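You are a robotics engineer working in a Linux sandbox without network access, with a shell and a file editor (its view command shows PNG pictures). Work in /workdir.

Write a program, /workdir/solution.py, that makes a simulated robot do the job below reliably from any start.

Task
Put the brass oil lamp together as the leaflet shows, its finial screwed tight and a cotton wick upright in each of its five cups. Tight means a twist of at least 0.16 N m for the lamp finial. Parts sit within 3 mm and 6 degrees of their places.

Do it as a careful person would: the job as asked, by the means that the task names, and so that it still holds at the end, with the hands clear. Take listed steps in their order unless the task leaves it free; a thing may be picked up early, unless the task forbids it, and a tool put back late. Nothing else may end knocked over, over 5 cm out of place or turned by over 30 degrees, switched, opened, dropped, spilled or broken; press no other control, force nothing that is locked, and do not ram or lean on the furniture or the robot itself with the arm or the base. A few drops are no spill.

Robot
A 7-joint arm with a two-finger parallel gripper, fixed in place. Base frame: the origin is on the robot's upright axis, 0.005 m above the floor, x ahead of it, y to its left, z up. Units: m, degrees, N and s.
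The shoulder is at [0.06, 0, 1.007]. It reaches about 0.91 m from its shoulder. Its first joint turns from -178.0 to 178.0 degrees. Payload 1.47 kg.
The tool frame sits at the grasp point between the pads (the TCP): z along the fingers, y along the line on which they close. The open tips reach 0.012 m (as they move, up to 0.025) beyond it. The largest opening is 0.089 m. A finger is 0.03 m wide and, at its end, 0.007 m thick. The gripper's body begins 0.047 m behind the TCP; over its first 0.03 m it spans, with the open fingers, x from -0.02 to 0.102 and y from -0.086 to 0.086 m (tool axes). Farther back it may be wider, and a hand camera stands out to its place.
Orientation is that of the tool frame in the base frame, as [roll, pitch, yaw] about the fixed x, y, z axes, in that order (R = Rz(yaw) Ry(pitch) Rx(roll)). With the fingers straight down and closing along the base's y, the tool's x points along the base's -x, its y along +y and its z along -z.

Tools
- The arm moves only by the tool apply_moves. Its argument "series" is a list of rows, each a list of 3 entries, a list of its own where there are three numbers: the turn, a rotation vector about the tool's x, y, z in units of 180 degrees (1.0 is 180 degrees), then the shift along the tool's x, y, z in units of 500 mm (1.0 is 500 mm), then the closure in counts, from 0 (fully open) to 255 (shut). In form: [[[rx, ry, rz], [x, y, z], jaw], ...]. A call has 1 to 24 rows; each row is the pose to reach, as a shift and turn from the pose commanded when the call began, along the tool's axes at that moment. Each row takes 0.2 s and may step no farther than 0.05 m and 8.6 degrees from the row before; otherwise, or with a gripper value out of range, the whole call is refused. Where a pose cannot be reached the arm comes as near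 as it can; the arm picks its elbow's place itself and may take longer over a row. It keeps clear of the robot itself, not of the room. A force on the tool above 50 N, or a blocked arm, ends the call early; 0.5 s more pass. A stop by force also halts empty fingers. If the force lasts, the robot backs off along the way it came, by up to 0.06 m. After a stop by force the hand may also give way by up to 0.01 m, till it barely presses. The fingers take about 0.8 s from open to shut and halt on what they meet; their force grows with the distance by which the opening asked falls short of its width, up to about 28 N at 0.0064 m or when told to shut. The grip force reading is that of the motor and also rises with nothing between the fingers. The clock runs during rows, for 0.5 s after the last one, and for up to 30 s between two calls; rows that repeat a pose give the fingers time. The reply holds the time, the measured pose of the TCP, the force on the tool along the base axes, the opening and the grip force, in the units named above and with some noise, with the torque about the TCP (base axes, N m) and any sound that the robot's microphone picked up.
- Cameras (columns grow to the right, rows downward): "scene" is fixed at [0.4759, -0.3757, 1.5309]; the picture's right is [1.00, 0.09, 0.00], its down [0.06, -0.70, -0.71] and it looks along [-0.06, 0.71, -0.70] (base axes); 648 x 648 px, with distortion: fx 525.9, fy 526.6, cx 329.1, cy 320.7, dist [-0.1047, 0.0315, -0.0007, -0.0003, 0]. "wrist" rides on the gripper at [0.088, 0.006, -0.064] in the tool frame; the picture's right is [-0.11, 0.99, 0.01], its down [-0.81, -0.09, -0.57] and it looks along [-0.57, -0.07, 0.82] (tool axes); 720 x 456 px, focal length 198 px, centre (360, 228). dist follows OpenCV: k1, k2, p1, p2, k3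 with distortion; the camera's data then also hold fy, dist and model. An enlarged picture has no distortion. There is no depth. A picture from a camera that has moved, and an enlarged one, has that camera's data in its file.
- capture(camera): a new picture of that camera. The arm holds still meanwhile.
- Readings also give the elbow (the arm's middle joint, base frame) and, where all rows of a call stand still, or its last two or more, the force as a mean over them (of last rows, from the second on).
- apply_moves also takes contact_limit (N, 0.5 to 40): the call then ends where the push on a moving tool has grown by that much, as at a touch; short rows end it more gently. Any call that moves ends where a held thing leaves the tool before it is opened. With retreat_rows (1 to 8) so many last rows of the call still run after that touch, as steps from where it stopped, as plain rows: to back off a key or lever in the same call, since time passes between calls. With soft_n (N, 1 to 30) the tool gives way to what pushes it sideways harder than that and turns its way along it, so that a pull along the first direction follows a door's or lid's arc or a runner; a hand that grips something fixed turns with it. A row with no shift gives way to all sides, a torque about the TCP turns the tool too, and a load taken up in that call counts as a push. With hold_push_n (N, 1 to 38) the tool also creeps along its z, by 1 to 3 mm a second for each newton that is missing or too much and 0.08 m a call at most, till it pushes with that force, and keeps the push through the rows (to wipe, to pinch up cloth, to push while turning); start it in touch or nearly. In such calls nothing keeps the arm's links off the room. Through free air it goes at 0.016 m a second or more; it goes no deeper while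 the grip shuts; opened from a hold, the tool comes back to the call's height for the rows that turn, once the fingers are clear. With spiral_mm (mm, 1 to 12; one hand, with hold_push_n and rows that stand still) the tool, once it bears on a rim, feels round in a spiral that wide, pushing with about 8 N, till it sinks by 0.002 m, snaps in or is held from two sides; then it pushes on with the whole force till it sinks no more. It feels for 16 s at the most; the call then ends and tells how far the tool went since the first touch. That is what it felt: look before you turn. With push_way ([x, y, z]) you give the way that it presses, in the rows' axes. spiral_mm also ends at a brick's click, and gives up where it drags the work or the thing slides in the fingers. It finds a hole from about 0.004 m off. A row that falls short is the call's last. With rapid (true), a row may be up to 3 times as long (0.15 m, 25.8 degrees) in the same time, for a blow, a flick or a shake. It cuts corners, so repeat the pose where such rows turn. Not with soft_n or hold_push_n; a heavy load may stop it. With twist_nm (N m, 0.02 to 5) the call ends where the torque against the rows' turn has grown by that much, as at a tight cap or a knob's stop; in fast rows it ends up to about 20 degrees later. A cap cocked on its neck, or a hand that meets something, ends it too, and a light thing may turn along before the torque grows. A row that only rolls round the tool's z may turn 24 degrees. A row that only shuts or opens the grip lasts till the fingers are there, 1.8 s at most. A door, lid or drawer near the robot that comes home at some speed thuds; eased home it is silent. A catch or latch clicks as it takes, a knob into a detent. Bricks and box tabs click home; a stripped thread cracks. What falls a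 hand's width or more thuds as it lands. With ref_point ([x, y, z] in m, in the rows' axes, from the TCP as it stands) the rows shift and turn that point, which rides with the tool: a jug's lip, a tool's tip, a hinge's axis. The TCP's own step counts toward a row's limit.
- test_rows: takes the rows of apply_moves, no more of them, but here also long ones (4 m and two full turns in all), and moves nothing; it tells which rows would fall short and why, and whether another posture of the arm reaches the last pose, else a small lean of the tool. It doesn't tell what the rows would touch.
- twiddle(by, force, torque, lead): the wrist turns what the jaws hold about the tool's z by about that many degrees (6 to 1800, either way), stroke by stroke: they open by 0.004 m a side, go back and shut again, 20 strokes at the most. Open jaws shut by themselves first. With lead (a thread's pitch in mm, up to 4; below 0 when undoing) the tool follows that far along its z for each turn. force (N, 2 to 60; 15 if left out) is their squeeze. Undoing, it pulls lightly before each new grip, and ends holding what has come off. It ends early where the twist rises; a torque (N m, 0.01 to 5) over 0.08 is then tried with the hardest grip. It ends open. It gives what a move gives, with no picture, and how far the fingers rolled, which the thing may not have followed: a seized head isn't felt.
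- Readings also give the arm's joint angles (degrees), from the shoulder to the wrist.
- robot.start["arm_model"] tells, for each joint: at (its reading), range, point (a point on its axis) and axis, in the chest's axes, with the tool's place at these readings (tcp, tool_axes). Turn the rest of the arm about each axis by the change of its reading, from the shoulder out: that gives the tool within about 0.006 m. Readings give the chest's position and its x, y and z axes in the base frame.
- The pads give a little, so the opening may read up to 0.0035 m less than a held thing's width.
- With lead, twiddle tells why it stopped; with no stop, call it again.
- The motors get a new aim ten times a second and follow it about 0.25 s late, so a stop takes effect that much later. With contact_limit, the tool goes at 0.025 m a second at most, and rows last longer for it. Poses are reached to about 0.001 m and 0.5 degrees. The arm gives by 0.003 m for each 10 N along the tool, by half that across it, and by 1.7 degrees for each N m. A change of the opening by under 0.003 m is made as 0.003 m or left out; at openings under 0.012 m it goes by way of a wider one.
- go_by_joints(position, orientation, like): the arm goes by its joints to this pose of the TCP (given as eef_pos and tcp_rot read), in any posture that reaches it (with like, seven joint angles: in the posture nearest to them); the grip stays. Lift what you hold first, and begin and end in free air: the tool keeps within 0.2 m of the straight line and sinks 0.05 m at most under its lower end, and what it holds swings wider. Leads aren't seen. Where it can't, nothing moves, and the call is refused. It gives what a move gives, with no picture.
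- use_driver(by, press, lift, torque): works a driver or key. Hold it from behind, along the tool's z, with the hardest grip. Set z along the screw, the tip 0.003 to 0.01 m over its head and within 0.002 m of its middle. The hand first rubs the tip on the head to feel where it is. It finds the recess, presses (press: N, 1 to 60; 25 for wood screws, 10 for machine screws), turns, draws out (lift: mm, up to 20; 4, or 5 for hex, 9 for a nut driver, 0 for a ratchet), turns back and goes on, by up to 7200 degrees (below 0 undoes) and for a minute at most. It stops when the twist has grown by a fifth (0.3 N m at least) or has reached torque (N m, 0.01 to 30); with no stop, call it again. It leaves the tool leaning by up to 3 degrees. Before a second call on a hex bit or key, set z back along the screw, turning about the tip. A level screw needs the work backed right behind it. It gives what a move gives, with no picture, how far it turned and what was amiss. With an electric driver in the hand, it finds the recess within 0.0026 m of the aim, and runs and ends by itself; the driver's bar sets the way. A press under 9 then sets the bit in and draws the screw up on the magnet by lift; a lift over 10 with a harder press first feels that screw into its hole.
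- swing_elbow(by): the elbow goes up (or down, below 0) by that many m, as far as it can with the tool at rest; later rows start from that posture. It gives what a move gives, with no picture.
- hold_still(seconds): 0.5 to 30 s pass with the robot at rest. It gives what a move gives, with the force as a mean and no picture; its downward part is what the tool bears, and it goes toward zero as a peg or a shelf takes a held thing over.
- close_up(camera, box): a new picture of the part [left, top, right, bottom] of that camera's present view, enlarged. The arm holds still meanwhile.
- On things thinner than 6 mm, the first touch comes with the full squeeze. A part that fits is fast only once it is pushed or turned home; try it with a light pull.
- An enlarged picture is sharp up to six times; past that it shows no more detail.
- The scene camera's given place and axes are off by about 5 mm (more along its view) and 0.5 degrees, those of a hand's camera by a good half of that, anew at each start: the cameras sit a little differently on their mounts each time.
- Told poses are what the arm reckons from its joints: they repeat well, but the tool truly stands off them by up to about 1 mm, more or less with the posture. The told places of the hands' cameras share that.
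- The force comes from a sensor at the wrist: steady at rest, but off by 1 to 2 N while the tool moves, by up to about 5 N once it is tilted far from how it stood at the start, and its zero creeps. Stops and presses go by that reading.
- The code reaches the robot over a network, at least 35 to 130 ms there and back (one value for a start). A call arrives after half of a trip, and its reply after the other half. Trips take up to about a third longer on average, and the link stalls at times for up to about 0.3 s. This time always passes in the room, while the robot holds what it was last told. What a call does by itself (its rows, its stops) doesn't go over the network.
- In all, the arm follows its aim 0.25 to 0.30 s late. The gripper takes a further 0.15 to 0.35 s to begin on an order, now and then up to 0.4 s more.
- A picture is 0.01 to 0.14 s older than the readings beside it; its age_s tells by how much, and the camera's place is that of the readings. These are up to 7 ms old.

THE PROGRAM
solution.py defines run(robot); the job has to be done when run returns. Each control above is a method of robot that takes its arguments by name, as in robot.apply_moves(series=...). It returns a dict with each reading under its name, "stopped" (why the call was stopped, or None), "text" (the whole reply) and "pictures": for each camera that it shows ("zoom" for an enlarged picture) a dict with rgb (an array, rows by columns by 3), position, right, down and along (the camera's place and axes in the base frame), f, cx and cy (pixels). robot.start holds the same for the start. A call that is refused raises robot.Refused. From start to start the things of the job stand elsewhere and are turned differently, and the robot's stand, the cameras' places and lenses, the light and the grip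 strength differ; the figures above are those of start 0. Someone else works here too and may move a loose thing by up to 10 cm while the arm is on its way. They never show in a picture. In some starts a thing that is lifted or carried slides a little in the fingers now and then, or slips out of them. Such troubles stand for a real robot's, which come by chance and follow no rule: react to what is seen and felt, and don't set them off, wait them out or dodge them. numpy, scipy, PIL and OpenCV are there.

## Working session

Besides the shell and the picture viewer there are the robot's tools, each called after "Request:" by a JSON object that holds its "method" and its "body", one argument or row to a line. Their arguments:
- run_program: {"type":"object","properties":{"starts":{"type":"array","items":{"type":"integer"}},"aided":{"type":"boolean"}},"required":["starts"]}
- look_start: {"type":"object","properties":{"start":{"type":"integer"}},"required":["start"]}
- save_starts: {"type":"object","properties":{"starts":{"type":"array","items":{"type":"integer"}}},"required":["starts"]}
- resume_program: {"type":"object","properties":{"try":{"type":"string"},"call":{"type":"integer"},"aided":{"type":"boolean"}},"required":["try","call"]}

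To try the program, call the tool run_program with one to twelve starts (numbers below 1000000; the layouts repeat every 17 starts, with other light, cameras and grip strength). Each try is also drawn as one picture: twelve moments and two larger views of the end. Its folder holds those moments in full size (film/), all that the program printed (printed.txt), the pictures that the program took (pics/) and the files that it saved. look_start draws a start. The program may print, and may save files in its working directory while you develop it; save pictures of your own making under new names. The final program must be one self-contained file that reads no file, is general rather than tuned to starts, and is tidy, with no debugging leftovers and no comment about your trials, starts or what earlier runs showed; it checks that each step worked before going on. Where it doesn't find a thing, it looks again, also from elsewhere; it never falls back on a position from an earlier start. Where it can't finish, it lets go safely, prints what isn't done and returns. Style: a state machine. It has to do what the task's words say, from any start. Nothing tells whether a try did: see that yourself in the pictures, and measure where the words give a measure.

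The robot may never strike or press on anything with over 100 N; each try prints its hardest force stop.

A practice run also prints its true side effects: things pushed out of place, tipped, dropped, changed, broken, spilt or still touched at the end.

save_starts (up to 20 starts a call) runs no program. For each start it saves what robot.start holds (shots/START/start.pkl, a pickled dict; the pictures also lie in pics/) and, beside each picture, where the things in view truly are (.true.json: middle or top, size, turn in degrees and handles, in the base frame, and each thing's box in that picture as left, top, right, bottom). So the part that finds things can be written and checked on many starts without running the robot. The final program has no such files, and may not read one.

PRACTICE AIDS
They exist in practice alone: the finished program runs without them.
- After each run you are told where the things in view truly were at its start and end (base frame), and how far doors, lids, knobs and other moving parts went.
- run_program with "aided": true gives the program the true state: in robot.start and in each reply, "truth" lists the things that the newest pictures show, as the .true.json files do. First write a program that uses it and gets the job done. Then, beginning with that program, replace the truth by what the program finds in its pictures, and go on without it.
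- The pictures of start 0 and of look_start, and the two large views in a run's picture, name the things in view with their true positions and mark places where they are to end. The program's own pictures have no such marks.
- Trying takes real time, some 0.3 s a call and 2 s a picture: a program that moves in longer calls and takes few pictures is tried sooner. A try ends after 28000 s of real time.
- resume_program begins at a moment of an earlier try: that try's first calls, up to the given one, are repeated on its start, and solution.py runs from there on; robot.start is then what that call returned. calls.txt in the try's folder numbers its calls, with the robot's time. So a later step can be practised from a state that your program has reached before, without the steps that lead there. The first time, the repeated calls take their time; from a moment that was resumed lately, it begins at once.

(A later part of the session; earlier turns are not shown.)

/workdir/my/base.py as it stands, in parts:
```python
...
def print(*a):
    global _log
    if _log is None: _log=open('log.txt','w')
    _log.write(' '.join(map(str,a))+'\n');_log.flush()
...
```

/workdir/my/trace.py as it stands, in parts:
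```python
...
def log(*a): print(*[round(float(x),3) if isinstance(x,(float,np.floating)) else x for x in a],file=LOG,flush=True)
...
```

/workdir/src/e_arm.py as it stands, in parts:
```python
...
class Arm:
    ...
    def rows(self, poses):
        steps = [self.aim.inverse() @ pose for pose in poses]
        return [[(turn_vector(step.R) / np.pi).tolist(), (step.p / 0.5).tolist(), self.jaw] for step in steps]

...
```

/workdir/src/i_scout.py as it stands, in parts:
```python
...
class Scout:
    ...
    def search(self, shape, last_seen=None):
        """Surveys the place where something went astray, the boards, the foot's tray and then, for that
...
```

Request:
{"method": "run_program", "body": {
  "starts": [84,86,88,90,91,92,93,94,95,96,97,98]
}}

```text
start 84: the program ran to its end; ended at 962 s after 670 calls; force stops 0; side effects: none; picture: runs/044_start84/film.png
truly, at the start (base frame, m): lamp foot middle [0.42, 0.361, 0.837], turned -92.0 degrees; lamp bell middle [0.229, 0.629, 0.759], turned -85.0 degrees; wide lamp collar middle [0.263, 0.732, 0.75], turned 42.0 degrees; lamp vase middle [0.074, 0.505, 0.768], turned 170.0 degrees; narrow lamp collar middle [0.095, 0.59, 0.75], turned 50.0 degrees; lamp neck middle [0.165, 0.433, 0.757], turned 156.0 degrees; lamp oil dish middle [0.672, 0.279, 0.76], turned 137.0 degrees; cotton wick middle [0.53, 0.264, 0.756], turned 118.0 degrees; cotton wick middle [0.613, 0.038, 0.756], turned -133.0 degrees; cotton wick middle [0.662, 0.085, 0.756], turned 39.0 degrees; cotton wick middle [0.487, 0.207, 0.756], turned 119.0 degrees; cotton wick middle [0.748, 0.196, 0.756], turned -55.0 degrees; lamp finial middle [0.251, 0.423, 0.749], turned -44.0 degrees; lamp stem board middle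 [0.215, 0.57, 0.737], turned -45.0 degrees
truly, at the end (base frame, m): lamp foot middle [0.42, 0.362, 0.837], turned -92.0 degrees; lamp bell middle [0.42, 0.362, 0.774], turned -116.0 degrees; wide lamp collar middle [0.421, 0.362, 0.797], turned 64.0 degrees; lamp vase middle [0.421, 0.362, 0.83], turned 115.0 degrees; narrow lamp collar middle [0.42, 0.362, 0.862], turned 8.0 degrees; lamp oil dish middle [0.418, 0.358, 0.914], turned 152.0 degrees; cotton wick middle [0.369, 0.371, 0.924], turned 51.0 degrees; cotton wick middle [0.468, 0.386, 0.924], turned -129.0 degrees; cotton wick middle [0.413, 0.415, 0.924], turned 130.0 degrees; cotton wick middle [0.395, 0.317, 0.924], turned 139.0 degrees; cotton wick middle [0.456, 0.326, 0.924], turned -73.0 degrees; lamp finial middle [0.42, 0.362, 0.955], turned 143.0 degrees; lamp stem board middle [0.215, 0.57, 0.737], turned -45.0 degrees
Setback: a part slipped out of the fingers.
Setback: the wick doesn't go into its cup.
The lamp is put together.

start 86: the program ran to its end; ended at 977 s after 653 calls; force stops 0; side effects: none; picture: runs/044_start86/film.png
truly, at the start (base frame, m): lamp foot middle [0.346, 0.354, 0.853], turned 43.0 degrees; lamp bell middle [0.157, 0.659, 0.766], turned 75.0 degrees; wide lamp collar middle [0.107, 0.401, 0.756], turned -131.0 degrees; lamp vase middle [0.23, 0.555, 0.777], turned 11.0 degrees; narrow lamp collar middle [0.154, 0.543, 0.756], turned -178.0 degrees; lamp neck middle [0.171, 0.418, 0.764], turned -47.0 degrees; lamp oil dish middle [0.605, 0.265, 0.767], turned -10.0 degrees; cotton wick middle [0.494, 0.297, 0.763], turned 100.0 degrees; cotton wick middle [0.496, 0.09, 0.763], turned 82.0 degrees; cotton wick middle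 [0.563, 0.128, 0.763], turned 35.0 degrees; cotton wick middle [0.444, 0.153, 0.763], turned -91.0 degrees; cotton wick middle [0.547, 0.168, 0.763], turned -95.0 degrees; lamp finial middle [0.009, 0.585, 0.763], turned 126.0 degrees; lamp wick board middle [0.561, 0.204, 0.742], turned -38.0 degrees
truly, at the end (base frame, m): lamp foot middle [0.346, 0.354, 0.853], turned 43.0 degrees; lamp bell middle [0.346, 0.355, 0.784], turned 100.0 degrees; wide lamp collar middle [0.346, 0.355, 0.809], turned -173.0 degrees; lamp vase middle [0.345, 0.355, 0.845], turned -12.0 degrees; narrow lamp collar middle [0.346, 0.354, 0.881], turned 152.0 degrees; lamp neck middle [0.345, 0.354, 0.904], turned -41.0 degrees; lamp oil dish middle [0.344, 0.36, 0.938], turned 17.0 degrees; cotton wick middle [0.288, 0.356, 0.949], turned 117.0 degrees; cotton wick middle [0.328, 0.412, 0.949], turned 163.0 degrees; cotton wick middle [0.327, 0.3, 0.949], turned 81.0 degrees; cotton wick middle [0.394, 0.39, 0.949], turned -62.0 degrees; cotton wick middle [0.394, 0.32, 0.949], turned -70.0 degrees; lamp finial middle [0.346, 0.354, 0.984], turned 70.0 degrees; lamp wick board middle [0.561, 0.204, 0.742], turned -38.0 degrees
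Setback: the fingers missed the oil dish.
The lamp is put together.

start 88: the program ran to its end; ended at 1169 s after 832 calls; force stops 0; side effects: none; picture: runs/044_start88/film.png
truly, at the start (base frame, m): lamp foot middle [0.335, 0.369, 0.854], turned 31.0 degrees; lamp bell middle [0.173, 0.618, 0.776], turned 174.0 degrees; wide lamp collar middle [0.161, 0.466, 0.767], turned -127.0 degrees; lamp vase middle [0.333, 0.679, 0.765], turned 148.0 degrees; narrow lamp collar middle [0.192, 0.724, 0.767], turned -69.0 degrees; lamp neck middle [0.076, 0.611, 0.774], turned -77.0 degrees; lamp oil dish middle [0.567, 0.191, 0.777], turned -1.0 degrees; cotton wick middle [0.429, 0.272, 0.761], turned 44.0 degrees; cotton wick middle [0.418, 0.023, 0.774], turned -27.0 degrees; cotton wick middle [0.5, -0.007, 0.774], turned -42.0 degrees; cotton wick middle [0.315, 0.121, 0.761], turned 19.0 degrees; cotton wick middle [0.425, 0.102, 0.774], turned -147.0 degrees; lamp finial middle [0.045, 0.478, 0.774], turned 150.0 degrees; lamp wick board middle [0.508, 0.14, 0.754], turned -56.0 degrees
truly, at the end (base frame, m): lamp foot middle [0.335, 0.369, 0.854], turned 31.0 degrees; lamp bell middle [0.335, 0.369, 0.792], turned -173.0 degrees; wide lamp collar middle [0.334, 0.368, 0.815], turned -169.0 degrees; lamp vase middle [0.335, 0.368, 0.847], turned -125.0 degrees; narrow lamp collar middle [0.334, 0.369, 0.88], turned -110.0 degrees; lamp neck middle [0.335, 0.368, 0.901], turned -96.0 degrees; lamp oil dish middle [0.332, 0.373, 0.932], turned 30.0 degrees; cotton wick middle [0.383, 0.348, 0.942], turned 52.0 degrees; cotton wick middle [0.284, 0.359, 0.942], turned -10.0 degrees; cotton wick middle [0.371, 0.409, 0.942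], turned -1.0 degrees; cotton wick middle [0.308, 0.416, 0.942], turned 97.0 degrees; cotton wick middle [0.329, 0.317, 0.942], turned -93.0 degrees; lamp finial middle [0.335, 0.369, 0.973], turned 11.0 degrees; lamp stem board middle [0.151, 0.545, 0.754], turned -54.0 degrees
Setback: a part slipped out of the fingers.
Setback: the fingers missed the wide collar.
The lamp is put together.

start 90: the program ran to its end; ended at 1232 s after 839 calls; force stops 0; side effects: none; picture: runs/044_start90/film.png
truly, at the start (base frame, m): lamp foot middle [0.298, 0.388, 0.858], turned -131.0 degrees; lamp bell middle [0.205, 0.685, 0.772], turned 83.0 degrees; lamp vase middle [0.135, 0.769, 0.783], turned 100.0 degrees; narrow lamp collar middle [0.001, 0.562, 0.759], turned -151.0 degrees; lamp neck middle [0.17, 0.583, 0.77], turned 2.0 degrees; lamp oil dish middle [0.601, 0.277, 0.773], turned 8.0 degrees; cotton wick middle [0.458, 0.215, 0.77], turned 8.0 degrees; cotton wick middle [0.578, 0.055, 0.77], turned 31.0 degrees; cotton wick middle [0.615, 0.06, 0.77], turned 153.0 degrees; cotton wick middle [0.536, 0.194, 0.77], turned 161.0 degrees; cotton wick middle [0.575, 0.147, 0.77], turned -166.0 degrees; lamp finial middle [0.376, 0.638, 0.754], turned 78.0 degrees; lamp wick board middle [0.576, 0.212, 0.749], turned -32.0 degrees
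truly, at the end (base frame, m): lamp foot middle [0.298, 0.387, 0.858], turned -131.0 degrees; lamp bell middle [0.298, 0.387, 0.79], turned 95.0 degrees; wide lamp collar middle [0.298, 0.387, 0.815], turned 54.0 degrees; lamp vase middle [0.299, 0.387, 0.85], turned 118.0 degrees; narrow lamp collar middle [0.298, 0.387, 0.886], turned 160.0 degrees; lamp neck middle [0.298, 0.387, 0.909], turned 2.0 degrees; lamp oil dish middle [0.295, 0.39, 0.942], turned 48.0 degrees; cotton wick middle [0.312, 0.331, 0.953], turned 64.0 degrees; cotton wick middle [0.249, 0.358, 0.953], turned 71.0 degrees; cotton wick middle [0.323, 0.439, 0.953], turned -159.0 degrees; cotton wick middle [0.357, 0.38, 0.953], turned 168.0 degrees; cotton wick middle [0.256, 0.425, 0.953], turned -52.0 degrees; lamp finial middle [0.298, 0.387, 0.986], turned 132.0 degrees; lamp wick board middle [0.576, 0.212, 0.749], turned -32.0 degrees
Setback: the finial doesn't go onto the rod.
The lamp is put together.

start 91: the program ran to its end; ended at 953 s after 642 calls; force stops 0; side effects: none; picture: runs/044_start91/film.png
truly, at the start (base frame, m): lamp foot middle [0.392, 0.37, 0.853], turned 55.0 degrees; lamp bell middle [0.21, 0.661, 0.765], turned 21.0 degrees; wide lamp collar middle [0.319, 0.496, 0.755], turned -96.0 degrees; lamp vase middle [0.161, 0.565, 0.775], turned -103.0 degrees; narrow lamp collar middle [0.235, 0.58, 0.755], turned -88.0 degrees; lamp neck middle [0.21, 0.443, 0.762], turned 2.0 degrees; lamp oil dish middle [0.708, 0.224, 0.766], turned -163.0 degrees; cotton wick middle [0.618, 0.367, 0.75], turned 67.0 degrees; cotton wick middle [0.529, 0.096, 0.762], turned 148.0 degrees; cotton wick middle [0.65, 0.049, 0.762], turned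 -12.0 degrees; cotton wick middle [0.442, 0.177, 0.75], turned 25.0 degrees; cotton wick middle [0.751, 0.109, 0.762], turned -115.0 degrees; lamp finial middle [0.074, 0.573, 0.746], turned -111.0 degrees; lamp stem board middle [0.262, 0.572, 0.741], turned -38.0 degrees
truly, at the end (base frame, m): lamp foot middle [0.392, 0.37, 0.853], turned 55.0 degrees; lamp bell middle [0.392, 0.37, 0.784], turned -46.0 degrees; wide lamp collar middle [0.392, 0.369, 0.809], turned -115.0 degrees; lamp vase middle [0.391, 0.37, 0.846], turned -136.0 degrees; narrow lamp collar middle [0.392, 0.369, 0.882], turned -112.0 degrees; lamp neck middle [0.392, 0.37, 0.906], turned -37.0 degrees; lamp oil dish middle [0.398, 0.371, 0.94], turned -66.0 degrees; cotton wick middle [0.432, 0.325, 0.951], turned 80.0 degrees; cotton wick middle [0.386, 0.428, 0.951], turned -147.0 degrees; cotton wick middle [0.447, 0.393, 0.951], turned 27.0 degrees; cotton wick middle [0.335, 0.381, 0.951], turned 14.0 degrees; cotton wick middle [0.364, 0.318, 0.951], turned -80.0 degrees; lamp finial middle [0.392, 0.37, 0.986], turned -166.0 degrees; lamp wick board middle [0.657, 0.171, 0.741], turned -41.0 degrees
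Setback: a part slipped out of the fingers.
The lamp is put together.

start 92: the program ran to its end; ended at 965 s after 634 calls; force stops 0; side effects: none; picture: runs/044_start92/film.png
truly, at the start (base frame, m): lamp foot middle [0.505, 0.019, 0.85], turned -109.0 degrees; lamp bell middle [0.616, 0.176, 0.763], turned -7.0 degrees; wide lamp collar middle [0.329, 0.308, 0.759], turned 112.0 degrees; lamp vase middle [0.534, 0.291, 0.779], turned -162.0 degrees; narrow lamp collar middle [0.468, 0.291, 0.759], turned -135.0 degrees; lamp neck middle [0.402, 0.233, 0.767], turned -149.0 degrees; lamp oil dish middle [0.533, -0.25, 0.769], turned 120.0 degrees; cotton wick middle [0.588, -0.1, 0.754], turned -177.0 degrees; cotton wick middle [0.322, -0.322, 0.746], turned -77.0 degrees; cotton wick middle [0.558, -0.359, 0.766], turned 133.0 degrees; cotton wick middle [0.332, -0.216, 0.766], turned 98.0 degrees; cotton wick middle [0.488, -0.391, 0.766], turned 128.0 degrees; lamp finial middle [0.368, 0.402, 0.766], turned -103.0 degrees; lamp wick board middle [0.493, -0.293, 0.746], turned -78.0 degrees
truly, at the end (base frame, m): lamp foot middle [0.505, 0.019, 0.85], turned -109.0 degrees; lamp bell middle [0.504, 0.018, 0.785], turned -2.0 degrees; wide lamp collar middle [0.505, 0.019, 0.809], turned 63.0 degrees; lamp vase middle [0.504, 0.018, 0.843], turned 168.0 degrees; narrow lamp collar middle [0.504, 0.019, 0.877], turned -165.0 degrees; lamp neck middle [0.504, 0.018, 0.898], turned 163.0 degrees; lamp oil dish middle [0.5, 0.018, 0.93], turned 96.0 degrees; cotton wick middle [0.552, -0.01, 0.941], turned -141.0 degrees; cotton wick middle [0.546, 0.053, 0.941], turned -62.0 degrees; cotton wick middle [0.451, 0.012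, 0.941], turned 167.0 degrees; cotton wick middle [0.482, 0.067, 0.941], turned 95.0 degrees; cotton wick middle [0.493, -0.037, 0.941], turned 59.0 degrees; lamp finial middle [0.505, 0.019, 0.973], turned 49.0 degrees; lamp stem board middle [0.476, 0.32, 0.746], turned -92.0 degrees; oil lamp leaflet middle [0.768, 0.088, 0.864], turned -90.0 degrees
Setback: the bell isn't where it was.
The lamp is put together.

start 93: the program ran to its end; ended at 908 s after 625 calls; force stops 0; side effects: none; picture: runs/044_start93/film.png
truly, at the start (base frame, m): lamp foot middle [0.351, 0.243, 0.846], turned 31.0 degrees; lamp bell middle [0.126, 0.325, 0.768], turned -50.0 degrees; wide lamp collar middle [0.171, 0.375, 0.759], turned 36.0 degrees; lamp vase middle [0.296, 0.52, 0.777], turned -141.0 degrees; narrow lamp collar middle [0.113, 0.559, 0.759], turned 108.0 degrees; lamp neck middle [0.219, 0.582, 0.766], turned 6.0 degrees; lamp oil dish middle [0.605, 0.223, 0.769], turned -85.0 degrees; cotton wick middle [0.512, 0.326, 0.753], turned 97.0 degrees; cotton wick middle [0.512, 0.005, 0.765], turned -85.0 degrees; cotton wick middle [0.595, 0.063, 0.765], turned -169.0 degrees; cotton wick middle [0.461, 0.019, 0.753], turned 128.0 degrees; cotton wick middle [0.504, 0.042, 0.765], turned -67.0 degrees; lamp finial middle [0.084, 0.501, 0.765], turned -19.0 degrees; lamp wick board middle [0.576, 0.133, 0.745], turned -39.0 degrees; oil lamp leaflet middle [0.554, 0.564, 0.87], turned -52.0 degrees
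truly, at the end (base frame, m): lamp foot middle [0.351, 0.244, 0.846], turned 31.0 degrees; lamp bell middle [0.352, 0.244, 0.783], turned -81.0 degrees; wide lamp collar middle [0.351, 0.244, 0.806], turned 21.0 degrees; lamp vase middle [0.351, 0.244, 0.839], turned -165.0 degrees; narrow lamp collar middle [0.351, 0.244, 0.872], turned 71.0 degrees; lamp neck middle [0.352, 0.244, 0.893], turned -6.0 degrees; lamp oil dish middle [0.355, 0.248, 0.924], turned -49.0 degrees; cotton wick middle [0.298, 0.24, 0.934], turned 108.0 degrees; cotton wick middle [0.329, 0.294, 0.934], turned 24.0 degrees; cotton wick middle [0.392, 0.28, 0.934], turned -138.0 degrees; cotton wick middle [0.34, 0.193, 0.934], turned 154.0 degrees; cotton wick middle [0.398, 0.216, 0.934], turned -14.0 degrees; lamp finial middle [0.351, 0.244, 0.965], turned 122.0 degrees; lamp stem board middle [0.147, 0.486, 0.745], turned -51.0 degrees; oil lamp leaflet middle [0.554, 0.564, 0.87], turned -52.0 degrees
The lamp is put together.

start 94: the program ran to its end; ended at 915 s after 609 calls; force stops 0; side effects: none; picture: runs/044_start94/film.png
truly, at the start (base frame, m): lamp foot middle [0.339, 0.352, 0.862], turned 110.0 degrees; lamp bell middle [0.371, 0.624, 0.769], turned -141.0 degrees; wide lamp collar middle [0.252, 0.546, 0.759], turned -60.0 degrees; lamp vase middle [0.291, 0.602, 0.78], turned -161.0 degrees; narrow lamp collar middle [0.327, 0.719, 0.759], turned 31.0 degrees; lamp neck middle [0.111, 0.58, 0.767], turned 128.0 degrees; lamp oil dish middle [0.568, 0.215, 0.77], turned -168.0 degrees; cotton wick middle [0.505, 0.292, 0.755], turned 141.0 degrees; cotton wick middle [0.479, 0.149, 0.766], turned 30.0 degrees; cotton wick middle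 [0.561, 0.046, 0.766], turned -66.0 degrees; cotton wick middle [0.678, 0.242, 0.766], turned -102.0 degrees; cotton wick middle [0.582, 0.066, 0.766], turned -174.0 degrees; lamp finial middle [0.204, 0.687, 0.766], turned 65.0 degrees; lamp stem board middle [0.248, 0.587, 0.745], turned -61.0 degrees
truly, at the end (base frame, m): lamp foot middle [0.338, 0.352, 0.862], turned 110.0 degrees; lamp bell middle [0.339, 0.352, 0.79], turned -147.0 degrees; wide lamp collar middle [0.338, 0.352, 0.817], turned -114.0 degrees; lamp vase middle [0.339, 0.352, 0.854], turned 175.0 degrees; narrow lamp collar middle [0.338, 0.351, 0.892], turned 31.0 degrees; lamp neck middle [0.338, 0.351, 0.916], turned 80.0 degrees; lamp oil dish middle [0.341, 0.347, 0.952], turned -144.0 degrees; cotton wick middle [0.281, 0.37, 0.963], turned 171.0 degrees; cotton wick middle [0.373, 0.303, 0.963], turned 121.0 degrees; cotton wick middle [0.302, 0.302, 0.963], turned -19.0 degrees; cotton wick middle [0.397, 0.37, 0.963], turned -71.0 degrees; cotton wick middle [0.338, 0.413, 0.963], turned -126.0 degrees; lamp finial middle [0.338, 0.352, 0.999], turned 84.0 degrees; lamp stem board middle [0.248, 0.587, 0.745], turned -61.0 degrees
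The lamp is put together.

start 95: the program ran to its end; ended at 948 s after 627 calls; force stops 0; side effects: none; picture: runs/044_start95/film.png
truly, at the start (base frame, m): lamp foot middle [0.411, 0.002, 0.863], turned 146.0 degrees; lamp bell middle [0.582, 0.341, 0.777], turned -126.0 degrees; wide lamp collar middle [0.357, 0.209, 0.767], turned -17.0 degrees; lamp vase middle [0.531, 0.257, 0.787], turned 87.0 degrees; narrow lamp collar middle [0.426, 0.196, 0.767], turned -164.0 degrees; lamp neck middle [0.456, 0.245, 0.775], turned 110.0 degrees; lamp oil dish middle [0.484, -0.249, 0.778], turned -81.0 degrees; cotton wick middle [0.356, -0.138, 0.774], turned 51.0 degrees; cotton wick middle [0.567, -0.154, 0.774], turned 99.0 degrees; cotton wick middle [0.5, -0.349, 0.774], turned -26.0 degrees; cotton wick middle [0.322, -0.293, 0.774], turned 118.0 degrees; cotton wick middle [0.348, -0.345, 0.774], turned 61.0 degrees; lamp finial middle [0.407, 0.392, 0.774], turned 38.0 degrees; lamp stem board middle [0.499, 0.286, 0.753], turned -93.0 degrees
truly, at the end (base frame, m): lamp foot middle [0.411, 0.003, 0.863], turned 146.0 degrees; lamp bell middle [0.411, 0.003, 0.795], turned 175.0 degrees; wide lamp collar middle [0.411, 0.003, 0.82], turned -122.0 degrees; lamp vase middle [0.411, 0.003, 0.855], turned 52.0 degrees; narrow lamp collar middle [0.411, 0.003, 0.89], turned 166.0 degrees; lamp neck middle [0.411, 0.003, 0.913], turned 79.0 degrees; lamp oil dish middle [0.416, 0.001, 0.946], turned -114.0 degrees; cotton wick middle [0.406, -0.055, 0.957], turned 38.0 degrees; cotton wick middle [0.464, -0.019, 0.957], turned 111.0 degrees; cotton wick middle [0.45, 0.046, 0.957], turned 45.0 degrees; cotton wick middle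 [0.356, -0.008, 0.957], turned 172.0 degrees; cotton wick middle [0.384, 0.053, 0.957], turned 66.0 degrees; lamp finial middle [0.411, 0.003, 0.99], turned -6.0 degrees; lamp stem board middle [0.499, 0.286, 0.753], turned -93.0 degrees
The lamp is put together.

start 96: the program ran to its end; ended at 943 s after 641 calls; force stops 0; side effects: none; picture: runs/044_start96/film.png
truly, at the start (base frame, m): lamp foot middle [0.425, -0.127, 0.844], turned -117.0 degrees; lamp bell middle [0.43, 0.259, 0.765], turned 120.0 degrees; wide lamp collar middle [0.278, 0.174, 0.75], turned 76.0 degrees; lamp vase middle [0.51, 0.195, 0.775], turned -173.0 degrees; narrow lamp collar middle [0.558, 0.074, 0.756], turned 108.0 degrees; lamp neck middle [0.354, 0.187, 0.763], turned 143.0 degrees; lamp oil dish middle [0.506, -0.474, 0.766], turned 178.0 degrees; cotton wick middle [0.398, -0.279, 0.762], turned -105.0 degrees; cotton wick middle [0.554, -0.314, 0.762], turned -87.0 degrees; cotton wick middle [0.394, -0.387, 0.762], turned 173.0 degrees; cotton wick middle [0.261, -0.353, 0.762], turned -143.0 degrees; cotton wick middle [0.312, -0.456, 0.762], turned 8.0 degrees; lamp finial middle [0.338, 0.121, 0.762], turned 111.0 degrees; lamp stem board middle [0.449, 0.154, 0.742], turned -92.0 degrees; oil lamp leaflet middle [0.716, -0.121, 0.861], turned -107.0 degrees
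truly, at the end (base frame, m): lamp foot middle [0.425, -0.126, 0.844], turned -117.0 degrees; lamp bell middle [0.426, -0.126, 0.781], turned 66.0 degrees; wide lamp collar middle [0.425, -0.127, 0.804], turned 35.0 degrees; lamp vase middle [0.425, -0.127, 0.837], turned 146.0 degrees; narrow lamp collar middle [0.426, -0.127, 0.87], turned 84.0 degrees; lamp neck middle [0.426, -0.126, 0.891], turned 89.0 degrees; lamp oil dish middle [0.424, -0.131, 0.923], turned 168.0 degrees; cotton wick middle [0.404, -0.078, 0.932], turned -75.0 degrees; cotton wick middle [0.414, -0.179, 0.932], turned -51.0 degrees; cotton wick middle [0.373, -0.132, 0.932], turned -135.0 degrees; cotton wick middle [0.466, -0.09, 0.932], turned -46.0 degrees; cotton wick middle [0.472, -0.153, 0.932], turned 51.0 degrees; lamp finial middle [0.425, -0.126, 0.964], turned 130.0 degrees; lamp stem board middle [0.449, 0.154, 0.742], turned -92.0 degrees; oil lamp leaflet middle [0.716, -0.121, 0.861], turned -107.0 degrees
The lamp is put together.

start 97: the program ran to its end; ended at 953 s after 636 calls; force stops 0; side effects: none; picture: runs/044_start97/film.png
truly, at the start (base frame, m): lamp foot middle [0.331, 0.276, 0.864], turned -19.0 degrees; lamp bell middle [0.246, 0.604, 0.775], turned 156.0 degrees; wide lamp collar middle [0.171, 0.585, 0.765], turned -130.0 degrees; lamp vase middle [0.354, 0.48, 0.786], turned 151.0 degrees; narrow lamp collar middle [0.07, 0.551, 0.765], turned -114.0 degrees; lamp neck middle [0.079, 0.412, 0.773], turned -151.0 degrees; lamp oil dish middle [0.588, 0.151, 0.776], turned -37.0 degrees; cotton wick middle [0.511, 0.231, 0.772], turned -146.0 degrees; cotton wick middle [0.496, -0.075, 0.772], turned -110.0 degrees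; cotton wick middle [0.504, 0.049, 0.772], turned 150.0 degrees; cotton wick middle [0.402, 0.061, 0.772], turned -131.0 degrees; cotton wick middle [0.519, 0.008, 0.772], turned -98.0 degrees; lamp finial middle [0.063, 0.516, 0.772], turned 34.0 degrees; lamp wick board middle [0.543, 0.099, 0.752], turned -45.0 degrees
truly, at the end (base frame, m): lamp foot middle [0.331, 0.276, 0.864], turned -19.0 degrees; lamp bell middle [0.331, 0.276, 0.795], turned 110.0 degrees; wide lamp collar middle [0.331, 0.277, 0.82], turned -161.0 degrees; lamp vase middle [0.331, 0.276, 0.857], turned 138.0 degrees; narrow lamp collar middle [0.331, 0.276, 0.893], turned 149.0 degrees; lamp neck middle [0.332, 0.277, 0.916], turned 101.0 degrees; lamp oil dish middle [0.332, 0.282, 0.951], turned -7.0 degrees; cotton wick middle [0.388, 0.288, 0.961], turned -132.0 degrees; cotton wick middle [0.292, 0.234, 0.961], turned -58.0 degrees; cotton wick middle [0.338, 0.336, 0.961], turned -151.0 degrees; cotton wick middle [0.362, 0.226, 0.961], turned 164.0 degrees; cotton wick middle [0.278, 0.302, 0.961], turned -51.0 degrees; lamp finial middle [0.331, 0.276, 0.996], turned -150.0 degrees; lamp stem board middle [0.195, 0.497, 0.752], turned -61.0 degrees
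Setback: a part slipped out of the fingers.
The lamp is put together.

start 98: the program ran to its end; ended at 992 s after 676 calls; force stops 0; side effects: none; picture: runs/044_start98/film.png
truly, at the start (base frame, m): lamp foot middle [0.431, 0.458, 0.863], turned -85.0 degrees; lamp bell middle [0.097, 0.531, 0.771], turned -140.0 degrees; wide lamp collar middle [0.167, 0.592, 0.766], turned -31.0 degrees; lamp vase middle [0.218, 0.484, 0.787], turned 23.0 degrees; narrow lamp collar middle [0.322, 0.647, 0.766], turned -160.0 degrees; lamp neck middle [0.312, 0.757, 0.774], turned 122.0 degrees; lamp oil dish middle [0.66, 0.298, 0.777], turned -6.0 degrees; cotton wick middle [0.484, 0.252, 0.761], turned -165.0 degrees; cotton wick middle [0.582, 0.212, 0.773], turned -139.0 degrees; cotton wick middle [0.62, 0.116, 0.773], turned 23.0 degrees; cotton wick middle [0.456, 0.172, 0.773], turned 179.0 degrees; cotton wick middle [0.692, 0.164, 0.773], turned 77.0 degrees; lamp finial middle [0.25, 0.765, 0.773], turned 50.0 degrees; lamp stem board middle [0.258, 0.608, 0.752], turned -43.0 degrees
truly, at the end (base frame, m): lamp foot middle [0.431, 0.458, 0.863], turned -85.0 degrees; lamp bell middle [0.432, 0.458, 0.794], turned 164.0 degrees; wide lamp collar middle [0.432, 0.459, 0.819], turned -61.0 degrees; lamp vase middle [0.431, 0.458, 0.855], turned -5.0 degrees; narrow lamp collar middle [0.431, 0.459, 0.891], turned 163.0 degrees; lamp neck middle [0.431, 0.458, 0.914], turned 86.0 degrees; lamp oil dish middle [0.429, 0.463, 0.948], turned 16.0 degrees; cotton wick middle [0.477, 0.421, 0.958], turned -159.0 degrees; cotton wick middle [0.374, 0.459, 0.958], turned -150.0 degrees; cotton wick middle [0.415, 0.515, 0.958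], turned 98.0 degrees; cotton wick middle [0.411, 0.404, 0.958], turned -156.0 degrees; cotton wick middle [0.479, 0.491, 0.958], turned 130.0 degrees; lamp finial middle [0.431, 0.458, 0.993], turned 97.0 degrees
Setback: the fingers missed the wick.
The lamp is put together.
```

```bash
cd /workdir; cp -r src src_044; for r in 84 86 88 90 98; do echo "== $r"; grep -n -B9 -A1 SETBACK runs/044_start$r/log.txt | cut -c1-210; done
```

```text
== 84
11-[59s] 8 pano (array([0.65, 0.22, 0.73]), 0.3)
12-[85s] 9 pano (array([0.22, 0.57, 0.73]), 0.3)
13-[122s]  loose finial@[252.1 423.9 749. ] tilt 68.0 s 0.932 sup 0.62 | oil dish@[676.4 283.2 758.9] tilt 0.0 s 0.932 sup 0.68 | vase@[ 75.1 506.3 767.7] tilt 0.0 s 0.932 sup 0.79 | neck@[165.7 434.1 756.1] ti
14-[122s]  missing 
15-[122s]  STATE ('choose', 52.0, 327)
16-[126s]  errand bell@[229.5 630.4 757.9] tilt 0.0 s 0.932 sup 0.88 lean -40 at [16.7   0.   23.96] w 52.2 cost 2.4 0.6 1.1 to [420.81 361.71 758.53] [61. 33.  0. 66. 41. 82. 84.] [ 29.  24.   0.  76.  32. 104
17-[126s]  STATE ('take', 52.0, 327)
18-[138s] 10 seen bell@[229.5 630.4 757.9] tilt 0.0 s 0.932 sup 0.88 | bell@[229.2 630.  758.6] tilt 0.0 s 0.932 sup 0.79
19-[143s]  shut (np.float64(-0.9), 27.5, [0.2, -0.1, 0.0])
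20:[147s]  SETBACK a part slipped out of the fingers
21-[147s]  STATE ('recover', 81.2, 327)
--
240-[1112s]  errand wick@[749.3 195.7 755.6] tilt 0.0 s 0.932 sup 0.79 lean 10 at [-11.31  -0.    31.91] w 14.4 cost 2.5 0.6 0.7 to [457.49 324.76 911.14] [17. 40.  0. 49. -4. 82. 20.] [ 43.   4.   0.  98. -10.
241-[1112s]  STATE ('take', 895.2, 327)
242-[1119s] 63 seen wick@[749.3 195.7 755.6] tilt 0.0 s 0.932 sup 0.79 | wick@[748.6 195.4 755.6] tilt 0.0 s 0.932 sup 0.80
243-[1124s]  shut (np.float64(-0.4), 28.1, [-0.1, -0.1, 0.1])
244-[1125s]  STATE ('deliver', 913.1, 327)
245-[1137s] 64 aim foot@[421.  362.5 836.3] tilt 0.0 s 0.932 sup 0.78 | lamp@[420.7 362.4 854.3] tilt 0.0 s 0.932 sup 0.63
246-[1137s] 65 held wick@[-8.7 -0.  18.7] tilt 170.1 s 0.932 sup 0.80 | wick@[-6.7  0.8 21.3] tilt 161.3 s 0.932 sup 0.68
247-[1143s]  sag (array([-0.04,  0.33,  0.01]), array([-0.12, -0.1 ,  0.1 ]))
248-[1152s]  stop (12.0, np.float64(3.1), array([0.5 , 0.2 , 0.42]))
249:[1152s]  SETBACK the wick doesn't go into its cup
250-[1152s]  STATE ('recover', 931.4, 327)
== 86
93-[439s]  STATE ('inspect', 367.9, 299)
94-[448s] 29 lamp foot@[345.7 354.7 852.9] tilt 0.0 s 1.030 sup 0.74
95-[449s]  confirm ('neck', 0.83, array([-0.5, -0.4, -0.2]), 0)
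96-[449s]  confirm 0.04
97-[449s]  STATE ('choose', 377.0, 299)
98-[452s]  errand oil dish@[603.5 260.4 766. ] tilt 0.0 s 1.030 sup 0.72 lean 0 at [ 0.    0.   48.77] w 20.6 cost 0.9 0.3 1.0 to [345.69 354.68 920.39] [26. 28.  0. 62.  0. 90. -0.] [ 51.  -5.   0. 105.   0.  
99-[452s]  STATE ('take', 377.0, 299)
100-[458s] 30 seen oil dish@[603.5 260.4 766. ] tilt 0.0 s 1.030 sup 0.72 | oil dish@[603.7 260.3 767.2] tilt 0.0 s 1.030 sup 0.62
101-[461s]  shut (np.float64(-20.6), 23.2, [0.1, 0.4, 0.7])
102:[462s]  SETBACK the fingers missed the oil dish
103-[462s]  STATE ('recover', 395.2, 299)
== 88
29-[212s]  STATE ('inspect', 142.4, 302)
30-[222s] 13 lamp foot@[335.4 368.8 854.2] tilt 0.0 s 0.936 sup 0.75
31-[222s]  confirm ('bell', 0.78, array([ 0.3,  0.4, -0.4]), 0)
32-[222s]  confirm 0.03
33-[222s]  STATE ('choose', 151.9, 302)
34-[224s]  errand wide collar@[161.3 465.8 766.5] tilt 0.0 s 0.936 sup 0.78 lean -40 at [16.51  0.   24.67] w 48.6 cost 1.7 0.4 1.2 to [335.43 368.77 807.86] [ 65.  29.   0.  65.  24. 118.  38.] [ 45.  33.   0.
35-[224s]  STATE ('take', 151.9, 302)
36-[229s] 14 seen wide collar@[161.3 465.8 766.5] tilt 0.0 s 0.936 sup 0.78 | wide collar@[160.7 465.5 767.3] tilt 0.0 s 0.936 sup 0.84
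37-[233s]  shut (np.float64(-0.1), 24.4, [-0.9, 0.6, 0.0])
38:[234s]  SETBACK a part slipped out of the fingers
39-[234s]  STATE ('recover', 168.6, 302)
--
44-[246s]  STATE ('search', 179.6, 302)
45-[258s] 16 pano (array([0.16, 0.47, 0.75]), 0.22)
46-[260s]  loose narrow collar@[191.6 724.6 766.5] tilt 0.0 s 0.936 sup 0.85 | oil dish@[566.7 186.1 776.4] tilt 0.0 s 0.936 sup 0.68 | wick@[500.8  -6.5 773.1] tilt 0.0 s 0.936 sup 0.75 | wick@[425.2 101.7 773
47-[260s]  missing 
48-[260s]  STATE ('choose', 187.9, 302)
49-[262s]  errand wide collar@[161.8 463.1 766.5] tilt 0.0 s 0.936 sup 0.77 lean -40 at [16.51  0.   24.67] w 48.6 cost 1.7 0.6 1.1 to [335.19 368.68 807.86] [ 93.  21.   0.  77. -29. 110. -48.] [ 72.   8.   0.
50-[262s]  STATE ('take', 187.9, 302)
51-[268s] 17 seen wide collar@[161.8 463.1 766.5] tilt 0.0 s 0.936 sup 0.77 | wide collar@[161.5 463.3 767.3] tilt 0.0 s 0.936 sup 0.88
52-[273s]  shut (np.float64(-48.6), 17.1, [0.2, 1.7, 1.1])
53:[274s]  SETBACK the fingers missed the wide collar
54-[274s]  STATE ('recover', 206.8, 302)
== 90
180-[956s]  stop (np.float64(15.6), np.float64(7.3), array([0.11, 0.23, 0.83]))
181-[966s]  stop (np.float64(15.6), np.float64(7.1), array([0.12, 0.52, 1.25]))
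182-[976s]  stop (np.float64(15.6), np.float64(7.1), array([0.19, 0.1 , 0.97]))
183-[976s]  perch 0.9
184-[986s]  stop (np.float64(15.2), np.float64(11.9), array([0.04, 0.74, 0.73]))
185-[996s]  stop (np.float64(15.2), np.float64(11.9), array([0.45, 0.24, 1.16]))
186-[1005s]  stop (np.float64(15.2), np.float64(11.9), array([0.47, 0.22, 0.89]))
187-[1014s]  stop (np.float64(15.2), np.float64(12.0), array([-0.08,  0.15,  0.85]))
188-[1014s]  perch -4.0
189:[1016s]  SETBACK the finial doesn't go onto the rod
190-[1016s]  STATE ('recover', 705.1, 303)
== 98
220-[1101s]  confirm 0.41
221-[1101s]  confirm ('wick', 0.87, array([ 0.7, -0.1,  0.6]), 0)
222-[1102s]  confirm ('wick', 0.9, array([-0.2,  0.7,  0.6]), 0)
223-[1102s]  confirm ('wick', 0.86, array([ 0. , -1.4,  0.4]), 1)
224-[1102s]  STATE ('choose', 899.0, 327)
225-[1102s]  errand wick@[620.2 115.4 771.5] tilt 0.0 s 1.026 sup 0.84 lean 0 at [ 0.    0.   31.81] w 15.9 cost 1.8 0.3 1.0 to [414.75 513.84 943.99] [12. 21.  0. 70.  0. 89. -0.] [ 56.  35.   0.  49.  -0.  97
226-[1102s]  STATE ('take', 899.0, 327)
227-[1109s] 56 seen wick@[620.2 115.4 771.5] tilt 0.0 s 1.026 sup 0.84 | wick@[619.4 115.5 771.6] tilt 0.0 s 1.026 sup 0.89
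228-[1114s]  shut (np.float64(-15.9), 14.6, [0.4, 0.2, 0.4])
229:[1115s]  SETBACK the fingers missed the wick
230-[1115s]  STATE ('recover', 917.7, 327)
```

```bash
cd /workdir; sed -n 118,232p runs/044_start90/log.txt | sed 's/np.float64//g; s/array//g' | cut -c1-200
```

```text
[562s] 36 lamp foot@[299.1 386.7 857.8] tilt 0.0 s 1.013 sup 0.68
[563s]  confirm ('oil ', 0.6, ([ 0.4, -0.4,  0.2]), 0)
[563s]  confirm 0.14
[563s]  STATE ('choose', 480.1, 303)
[563s]  STATE ('search', 480.1, 303)
[574s] 37 pano (([0.13, 0.53, 0.74]), 0.22)
[575s]  loose wick@[615.   59.6 769.1] tilt 0.0 s 1.013 sup 0.86 | wick@[578.1  54.2 769.1] tilt 0.0 s 1.013 sup 0.84 | wick@[458.1 214.9 769.1] tilt 0.0 s 1.013 sup 0.84 | wick@[535.9 193.8 769.1] ti
[575s]  missing 
[575s]  STATE ('choose', 487.9, 303)
[577s]  errand finial@[129.1 523.8 768.7] tilt 90.0 s 1.013 sup 0.67 lean 90 at [-23.67  -0.    14.22] w 28.9 cost 1.4 0.7 2.1 to [299.05 386.68 960.6 ] [82. 16.  0. 77.  1. 93. 98.] [ 85.  42.   0.  
[577s]  STATE ('take', 487.9, 303)
[582s] 38 seen finial@[129.1 523.8 768.7] tilt 90.0 s 1.013 sup 0.67 | finial@[128.  524.1 768.8] tilt 90.6 s 1.013 sup 0.63
[586s]  shut ((-0.1), 27.8, [0.1, 0.0, 0.0])
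[588s]  STATE ('deliver', 506.9, 303)
[599s] 39 aim foot@[299.1 386.7 857.8] tilt 0.0 s 1.013 sup 0.78 | lamp@[299.1 386.8 857.2] tilt 0.0 s 1.013 sup 0.61
[600s] 40 held finial@[ 2.6 -0.  14. ] tilt 89.4 s 1.013 sup 0.63 | finial@[ 3.5 -0.3 14.8] tilt 85.9 s 1.013 sup 0.70
[604s]  sag (([ 0.29, -0.59, -0.37]), ([ 0.11,  0.06, -0.21]))
[610s]  stop ((12.0), (9.9), ([0.15, 1.08, 0.19]))
[617s]  stop ((12.0), (6.9), ([0.38, 3.27, 1.06]))
[624s]  stop ((12.0), (6.9), ([-2.57,  1.52,  1.66]))
[631s]  stop ((12.0), (6.9), ([-2.62, -0.6 ,  1.45]))
[639s]  stop ((12.0), (6.8), ([0.51, 0.58, 1.11]))
[646s]  stop ((12.0), (6.9), ([ 0.23, -1.52,  1.26]))
[654s]  stop ((12.0), (6.9), ([ 0.27, -1.49,  1.28]))
[662s]  stop ((12.0), (6.9), ([0.28, 0.43, 1.4 ]))
[669s]  stop ((12.0), (6.9), ([-1.47, -0.44,  1.46]))
[677s]  stop ((12.0), (6.9), ([0.38, 0.73, 1.24]))
[679s]  perch 1.0
[687s]  stop ((15.4), (11.6), ([0.21, 0.39, 0.98]))
[693s]  stop ((15.4), (11.4), ([0.16, 0.22, 0.75]))
[693s]  perch -3.4
[702s]  stop ((19.4), (9.6), ([ 3.2 ,  1.39, -1.34]))
[712s]  stop ((19.4), (9.4), ([3.53, 2.01, 0.26]))
[721s]  stop ((19.4), (9.0), ([ 3.95,  1.63, -0.5 ]))
[730s]  stop ((19.4), (8.9), ([ 3.72,  2.13, -0.23]))
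[739s]  stop ((19.4), (7.1), ([0.36, 0.42, 1.19]))
[747s]  stop ((19.4), (7.0), ([-2.68, -1.2 ,  1.71]))
[756s]  stop ((19.4), (7.0), ([-2.52, -1.09,  1.63]))
[764s]  stop ((19.4), (7.0), ([-2.7 , -1.5 ,  1.62]))
[772s]  stop ((19.4), (7.0), ([0.09, 0.52, 0.88]))
[781s]  stop ((19.4), (6.8), ([-0.16,  0.01,  1.19]))
[783s]  perch 1.2
[792s]  stop ((15.3), (10.4), ([-1.59, -1.13,  1.39]))
[800s]  stop ((15.3), (11.0), ([-1.06, -0.57,  0.86]))
[807s]  stop ((15.3), (10.1), ([-0.21, -0.21,  0.46]))
[814s]  stop ((15.3), (10.0), ([-0.65,  0.14,  0.91]))
[824s]  stop ((15.3), (7.1), ([0.37, 0.62, 0.67]))
[833s]  stop ((15.3), (7.2), ([0.22, 0.3 , 0.81]))
[833s]  perch 0.8
[841s]  stop ((15.2), (11.5), ([-0.16,  0.93,  0.26]))
[848s]  stop ((15.2), (11.6), ([0.4 , 0.31, 1.13]))
[856s]  stop ((15.2), (7.2), ([2.  , 3.73, 1.72]))
[864s]  stop ((15.2), (7.0), ([2.96, 5.98, 1.65]))
[873s]  stop ((15.2), (7.0), ([2.64, 6.  , 1.44]))
[884s]  stop ((15.2), (7.0), ([0.91, 5.26, 1.36]))
[894s]  stop ((15.2), (7.1), ([-0.88,  4.03,  1.67]))
[904s]  stop ((15.2), (7.1), ([-2.18,  1.33,  1.5 ]))
[912s]  stop ((15.2), (7.0), ([-4.47, -3.49,  1.33]))
[922s]  stop ((15.2), (7.1), ([-2.8 , -4.83,  1.17]))
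[925s]  perch 0.9
[935s]  stop ((15.6), (11.9), ([-0.1 ,  0.21,  1.1 ]))
[945s]  stop ((15.6), (7.2), ([ 0.36, -0.68, -1.16]))
[956s]  stop ((15.6), (7.3), ([0.11, 0.23, 0.83]))
[966s]  stop ((15.6), (7.1), ([0.12, 0.52, 1.25]))
[976s]  stop ((15.6), (7.1), ([0.19, 0.1 , 0.97]))
[976s]  perch 0.9
[986s]  stop ((15.2), (11.9), ([0.04, 0.74, 0.73]))
[996s]  stop ((15.2), (11.9), ([0.45, 0.24, 1.16]))
[1005s]  stop ((15.2), (11.9), ([0.47, 0.22, 0.89]))
[1014s]  stop ((15.2), (12.0), ([-0.08,  0.15,  0.85]))
[1014s]  perch -4.0
[1016s]  SETBACK the finial doesn't go onto the rod
[1016s]  STATE ('recover', 705.1, 303)
[1016s]  STATE ('deliver', 705.1, 303)
[1027s] 41 aim foot@[299.1 386.7 857.8] tilt 0.0 s 1.013 sup 0.78 | lamp@[299.2 387.1 857.2] tilt 0.0 s 1.013 sup 0.62
[1027s] 42 held finial@[ 3.5 -0.3 14.8] tilt 85.9 s 1.013 sup 0.70 | finial@[ 2.3 -0.3 13.4] tilt 86.5 s 1.013 sup 0.70
[1032s]  sag (([ 0.39,  0.18, -0.11]), ([ 0.41, -0.07, -0.39]))
[1039s]  stop ((12.0), (9.3), ([-0.15,  0.22,  0.88]))
[1046s]  stop ((12.0), (10.4), ([ 0.18, -0.04,  1.66]))
[1046s]  perch -2.4
[1056s]  stop ((18.4), (10.7), ([0.37, 0.01, 1.14]))
[1062s]  stop ((18.4), (10.5), ([0.54, 0.32, 1.32]))
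[1069s]  stop ((18.4), (10.5), ([0.47, 0.2 , 1.54]))
[1076s]  stop ((18.4), (10.5), ([0.29, 0.08, 1.49]))
[1076s]  perch -2.5
[1085s]  stop ((18.5), (8.9), ([0.39, 0.66, 1.23]))
[1094s]  stop ((18.5), (9.4), ([1.16, 1.01, 0.9 ]))
[1102s]  stop ((18.5), (8.7), ([0.08, 0.18, 0.24]))
[1113s]  stop ((18.5), (6.0), ([2.19, 1.06, 1.45]))
[1122s]  stop ((18.5), (6.0), ([1.75, 2.26, 1.6 ]))
[1131s]  stop ((18.5), (5.9), ([ 0.2 , -0.04,  1.53]))
[1131s]  perch 2.1
[1134s]  STATE ('inspect', 768.6, 303)
[1147s] 43 lamp foot@[298.6 386.5 857.8] tilt 0.0 s 1.013 sup 0.65
[1148s]  confirm ('oil ', 0.53, ([ 0.3, -0.4,  0.2]), 0)
[1148s]  confirm ('fini', 0.66, ([ 0.5, -0. ,  8.2]), 0)
[1148s]  confirm 0.22
[1148s]  confirm 0.25
[1148s]  confirm 0.22
[1148s]  confirm 0.26
[1148s]  confirm 0.2
[1148s]  STATE ('choose', 778.9, 303)
[1148s]  STATE ('tighten', 778.9, 303)
[1157s] 44 finial finial@[298.7 387.1 995.5] tilt 0.5 s 1.013 sup 0.71
[1258s]  twiddle (None, 'time: 858.8\neef_pos: [0.2984, 0.3872, 0.9932]\ntcp_rot: [179.5, 0.1, -92.0]\ncontact_force: [-0.3, 0.2, -0.3]\nmean force: [-0.29, 0.28, -0.34]\nmoment: [-0.03, -0.05, 0.01]\
[1355s]  twiddle (None, 'time: 920.2\neef_pos: [0.2985, 0.3874, 0.9891]\ntcp_rot: [-179.8, 0.7, -92.4]\ncontact_force: [-0.1, 0.4, -0.2]\nmean force: [-0.09, 0.46, -0.15]\nmoment: [-0.05, -0.01, 0.01]
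[1455s]  twiddle ('the twist at the wrist rose to the torque asked for', 'time: 976.9\neef_pos: [0.2985, 0.3877, 0.9877]\ntcp_rot: [-179.9, -0.7, 91.6]\ncontact_force: [-0.3, 0.1, -0.3]\nmean force: [
[1456s]  STATE ('inspect', 978.1, 303)
[1466s] 45 lamp foot@[298.8 386.6 857.8] tilt 0.0 s 1.013 sup 0.64
[1467s]  confirm ('oil ', 0.53, ([ 0.3, -0.4,  0.1]), 0)
[1467s]  confirm ('fini', 0.63, ([ 0.1,  0.2, -0.4]), 0)
[1467s]  confirm 0.2
[1467s]  confirm 0.29
[1467s]  confirm 0.22
[1467s]  confirm 0.29
```

```bash
cd /workdir; python3 - <<'E'
import glob,re
from collections import defaultdict
D=defaultdict(list)
for f in sorted(glob.glob('runs/0[34]*/log.txt')):
    cur=None;rows=[]
    for l in open(f):
        m=re.search(r'errand ([a-z ]+)@.* lean (-?\d+)',l)
        if m: cur=[m[1],int(m[2]),[]];rows.append(cur)
        m=re.search(r' perch (\S+)',l)
        if m: cur[2].append(m[1])
    for n,lean,p in rows:
        if p: D[n,lean].append(f[6:8]+f[14:16].strip('/')+':'+','.join(p))
for k,v in sorted(D.items()): print(k,' '.join(v))
E
```

```text
('bell', -50) 4493:10.3 4495:9.8 4496:9.6 4497:9.6 4498:9.5
('bell', -40) 4484:10.4 4486:9.5 4488:9.8 4490:10.4 4491:10.8 4492:9.9 4494:10.5
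('finial', -60) 3111:5.637 314:4.145 315:4.152 316:5.833 3242:5.244 3753:3.802 3759:4.682 4057:6.012 4062:5.954 4274:6.001 4275:4.482 4276:4.351 4379:4.872 4387:3.731 4491:6.1 4493:4.7 4496:5.6
('finial', -50) 4270:3.11 4380:6.255
('finial', 0) 3255:4.536 3772:4.317 4269:4.918 4389:4.613
('finial', 30) 3250:4.499 4067:4.192 4384:3.735 4484:4.2
('finial', 40) 3249:5.296 3751:5.232 4066:5.19 4268:3.75 4383:4.39 4385:-2.018,-1.771 4385:4.529
('finial', 50) 3244:4.345 3246:5.18 3754:6.219 3758:4.536 4061:2.396 4063:5.232 4271:-4.222,2.305 4378:5.696 4488:5.9 4492:4.9 4495:4.1
('finial', 80) 3752:5.407 4273:4.012
('finial', 90) 3113:7.519 3248:3.655 3760:6.882 4065:4.298 4256:5.574 4260:5.83 4377:5.738 4381:7.044 4382:5.109 4386:4.358 4486:4.5 4490:1.0,-3.4,1.2,0.8,0.9,0.9,-4.0,-2.4,-2.5,2.1 4494:6.3 4498:6.3
('finial', 100) 4497:4.8
('narrow collar', -50) 4484:10.6 4488:10.1 4490:10.4 4493:10.5
('narrow collar', -40) 4486:10.4 4491:10.1 4492:10.1 4494:10.3 4495:10.2 4496:9.9 4497:9.9 4498:9.6
('neck', -50) 4484:10.0 4491:10.0 4494:9.7 4497:9.7
('neck', -40) 4486:9.8 4488:10.6 4492:10.0 4493:10.1 4496:9.9
('neck', -30) 4490:10.5 4495:9.3
('neck', 40) 4498:9.9
('oil dish', 0) 4486:10.0 4488:10.5 4490:10.0 4492:10.0 4493:10.4 4494:11.0 4495:9.3 4497:10.4
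('oil dish', 10) 4496:10.5 4498:10.1
('oil dish', 20) 4484:10.4 4491:10.2
('vase', -50) 4484:9.9 4486:9.6 4490:9.1 4491:10.4 4492:10.3 4493:9.8 4494:9.9 4495:9.8 4496:9.8 4497:10.1 4498:9.5
('vase', 90) 4488:10.3
('wide collar', -50) 4486:9.7 4490:10.7 4492:9.9 4493:9.9 4495:10.5 4496:9.9 4497:9.7 4498:10.2
('wide collar', -40) 4484:10.9 4488:10.4 4491:10.2 4494:9.9
```

```bash
cd /workdir; cat my/show.py; python3 my/show.py 044_start90:40 044_start90:39
```

```text
exec(open('/workdir/my/off.py').read())
ims=[]
for a in sys.argv[1:]:
    r,n=a.split(':');f=glob.glob(f'/workdir/runs/{r}/d{int(n):03d}_*.pkl')[0];d=pickle.load(open(f,'rb'));w=un(d['what']);V=un(d['views'])
    if d['tag']=='held': V=[v.from_tool() for v in V]
    w=w[:-1] if d['tag']=='lamp' else w[-1:] if isinstance(w,list) else [w] if isinstance(w,(Thing,Slab)) else []
    for v in V:
        im=draw(v,w,min(720/v.size[0],456/v.size[1]),f'{a} {d["tag"]}');c=np.zeros((456,720,3),np.uint8);c[:im.shape[0],:im.shape[1]]=im[:456,:720];ims.append(c)
if len(ims)%2: ims.append(0*ims[0])
cv2.imwrite('/tmp/a.jpg',np.vstack([np.hstack(ims[i:i+2]) for i in range(0,len(ims),2)]))
```

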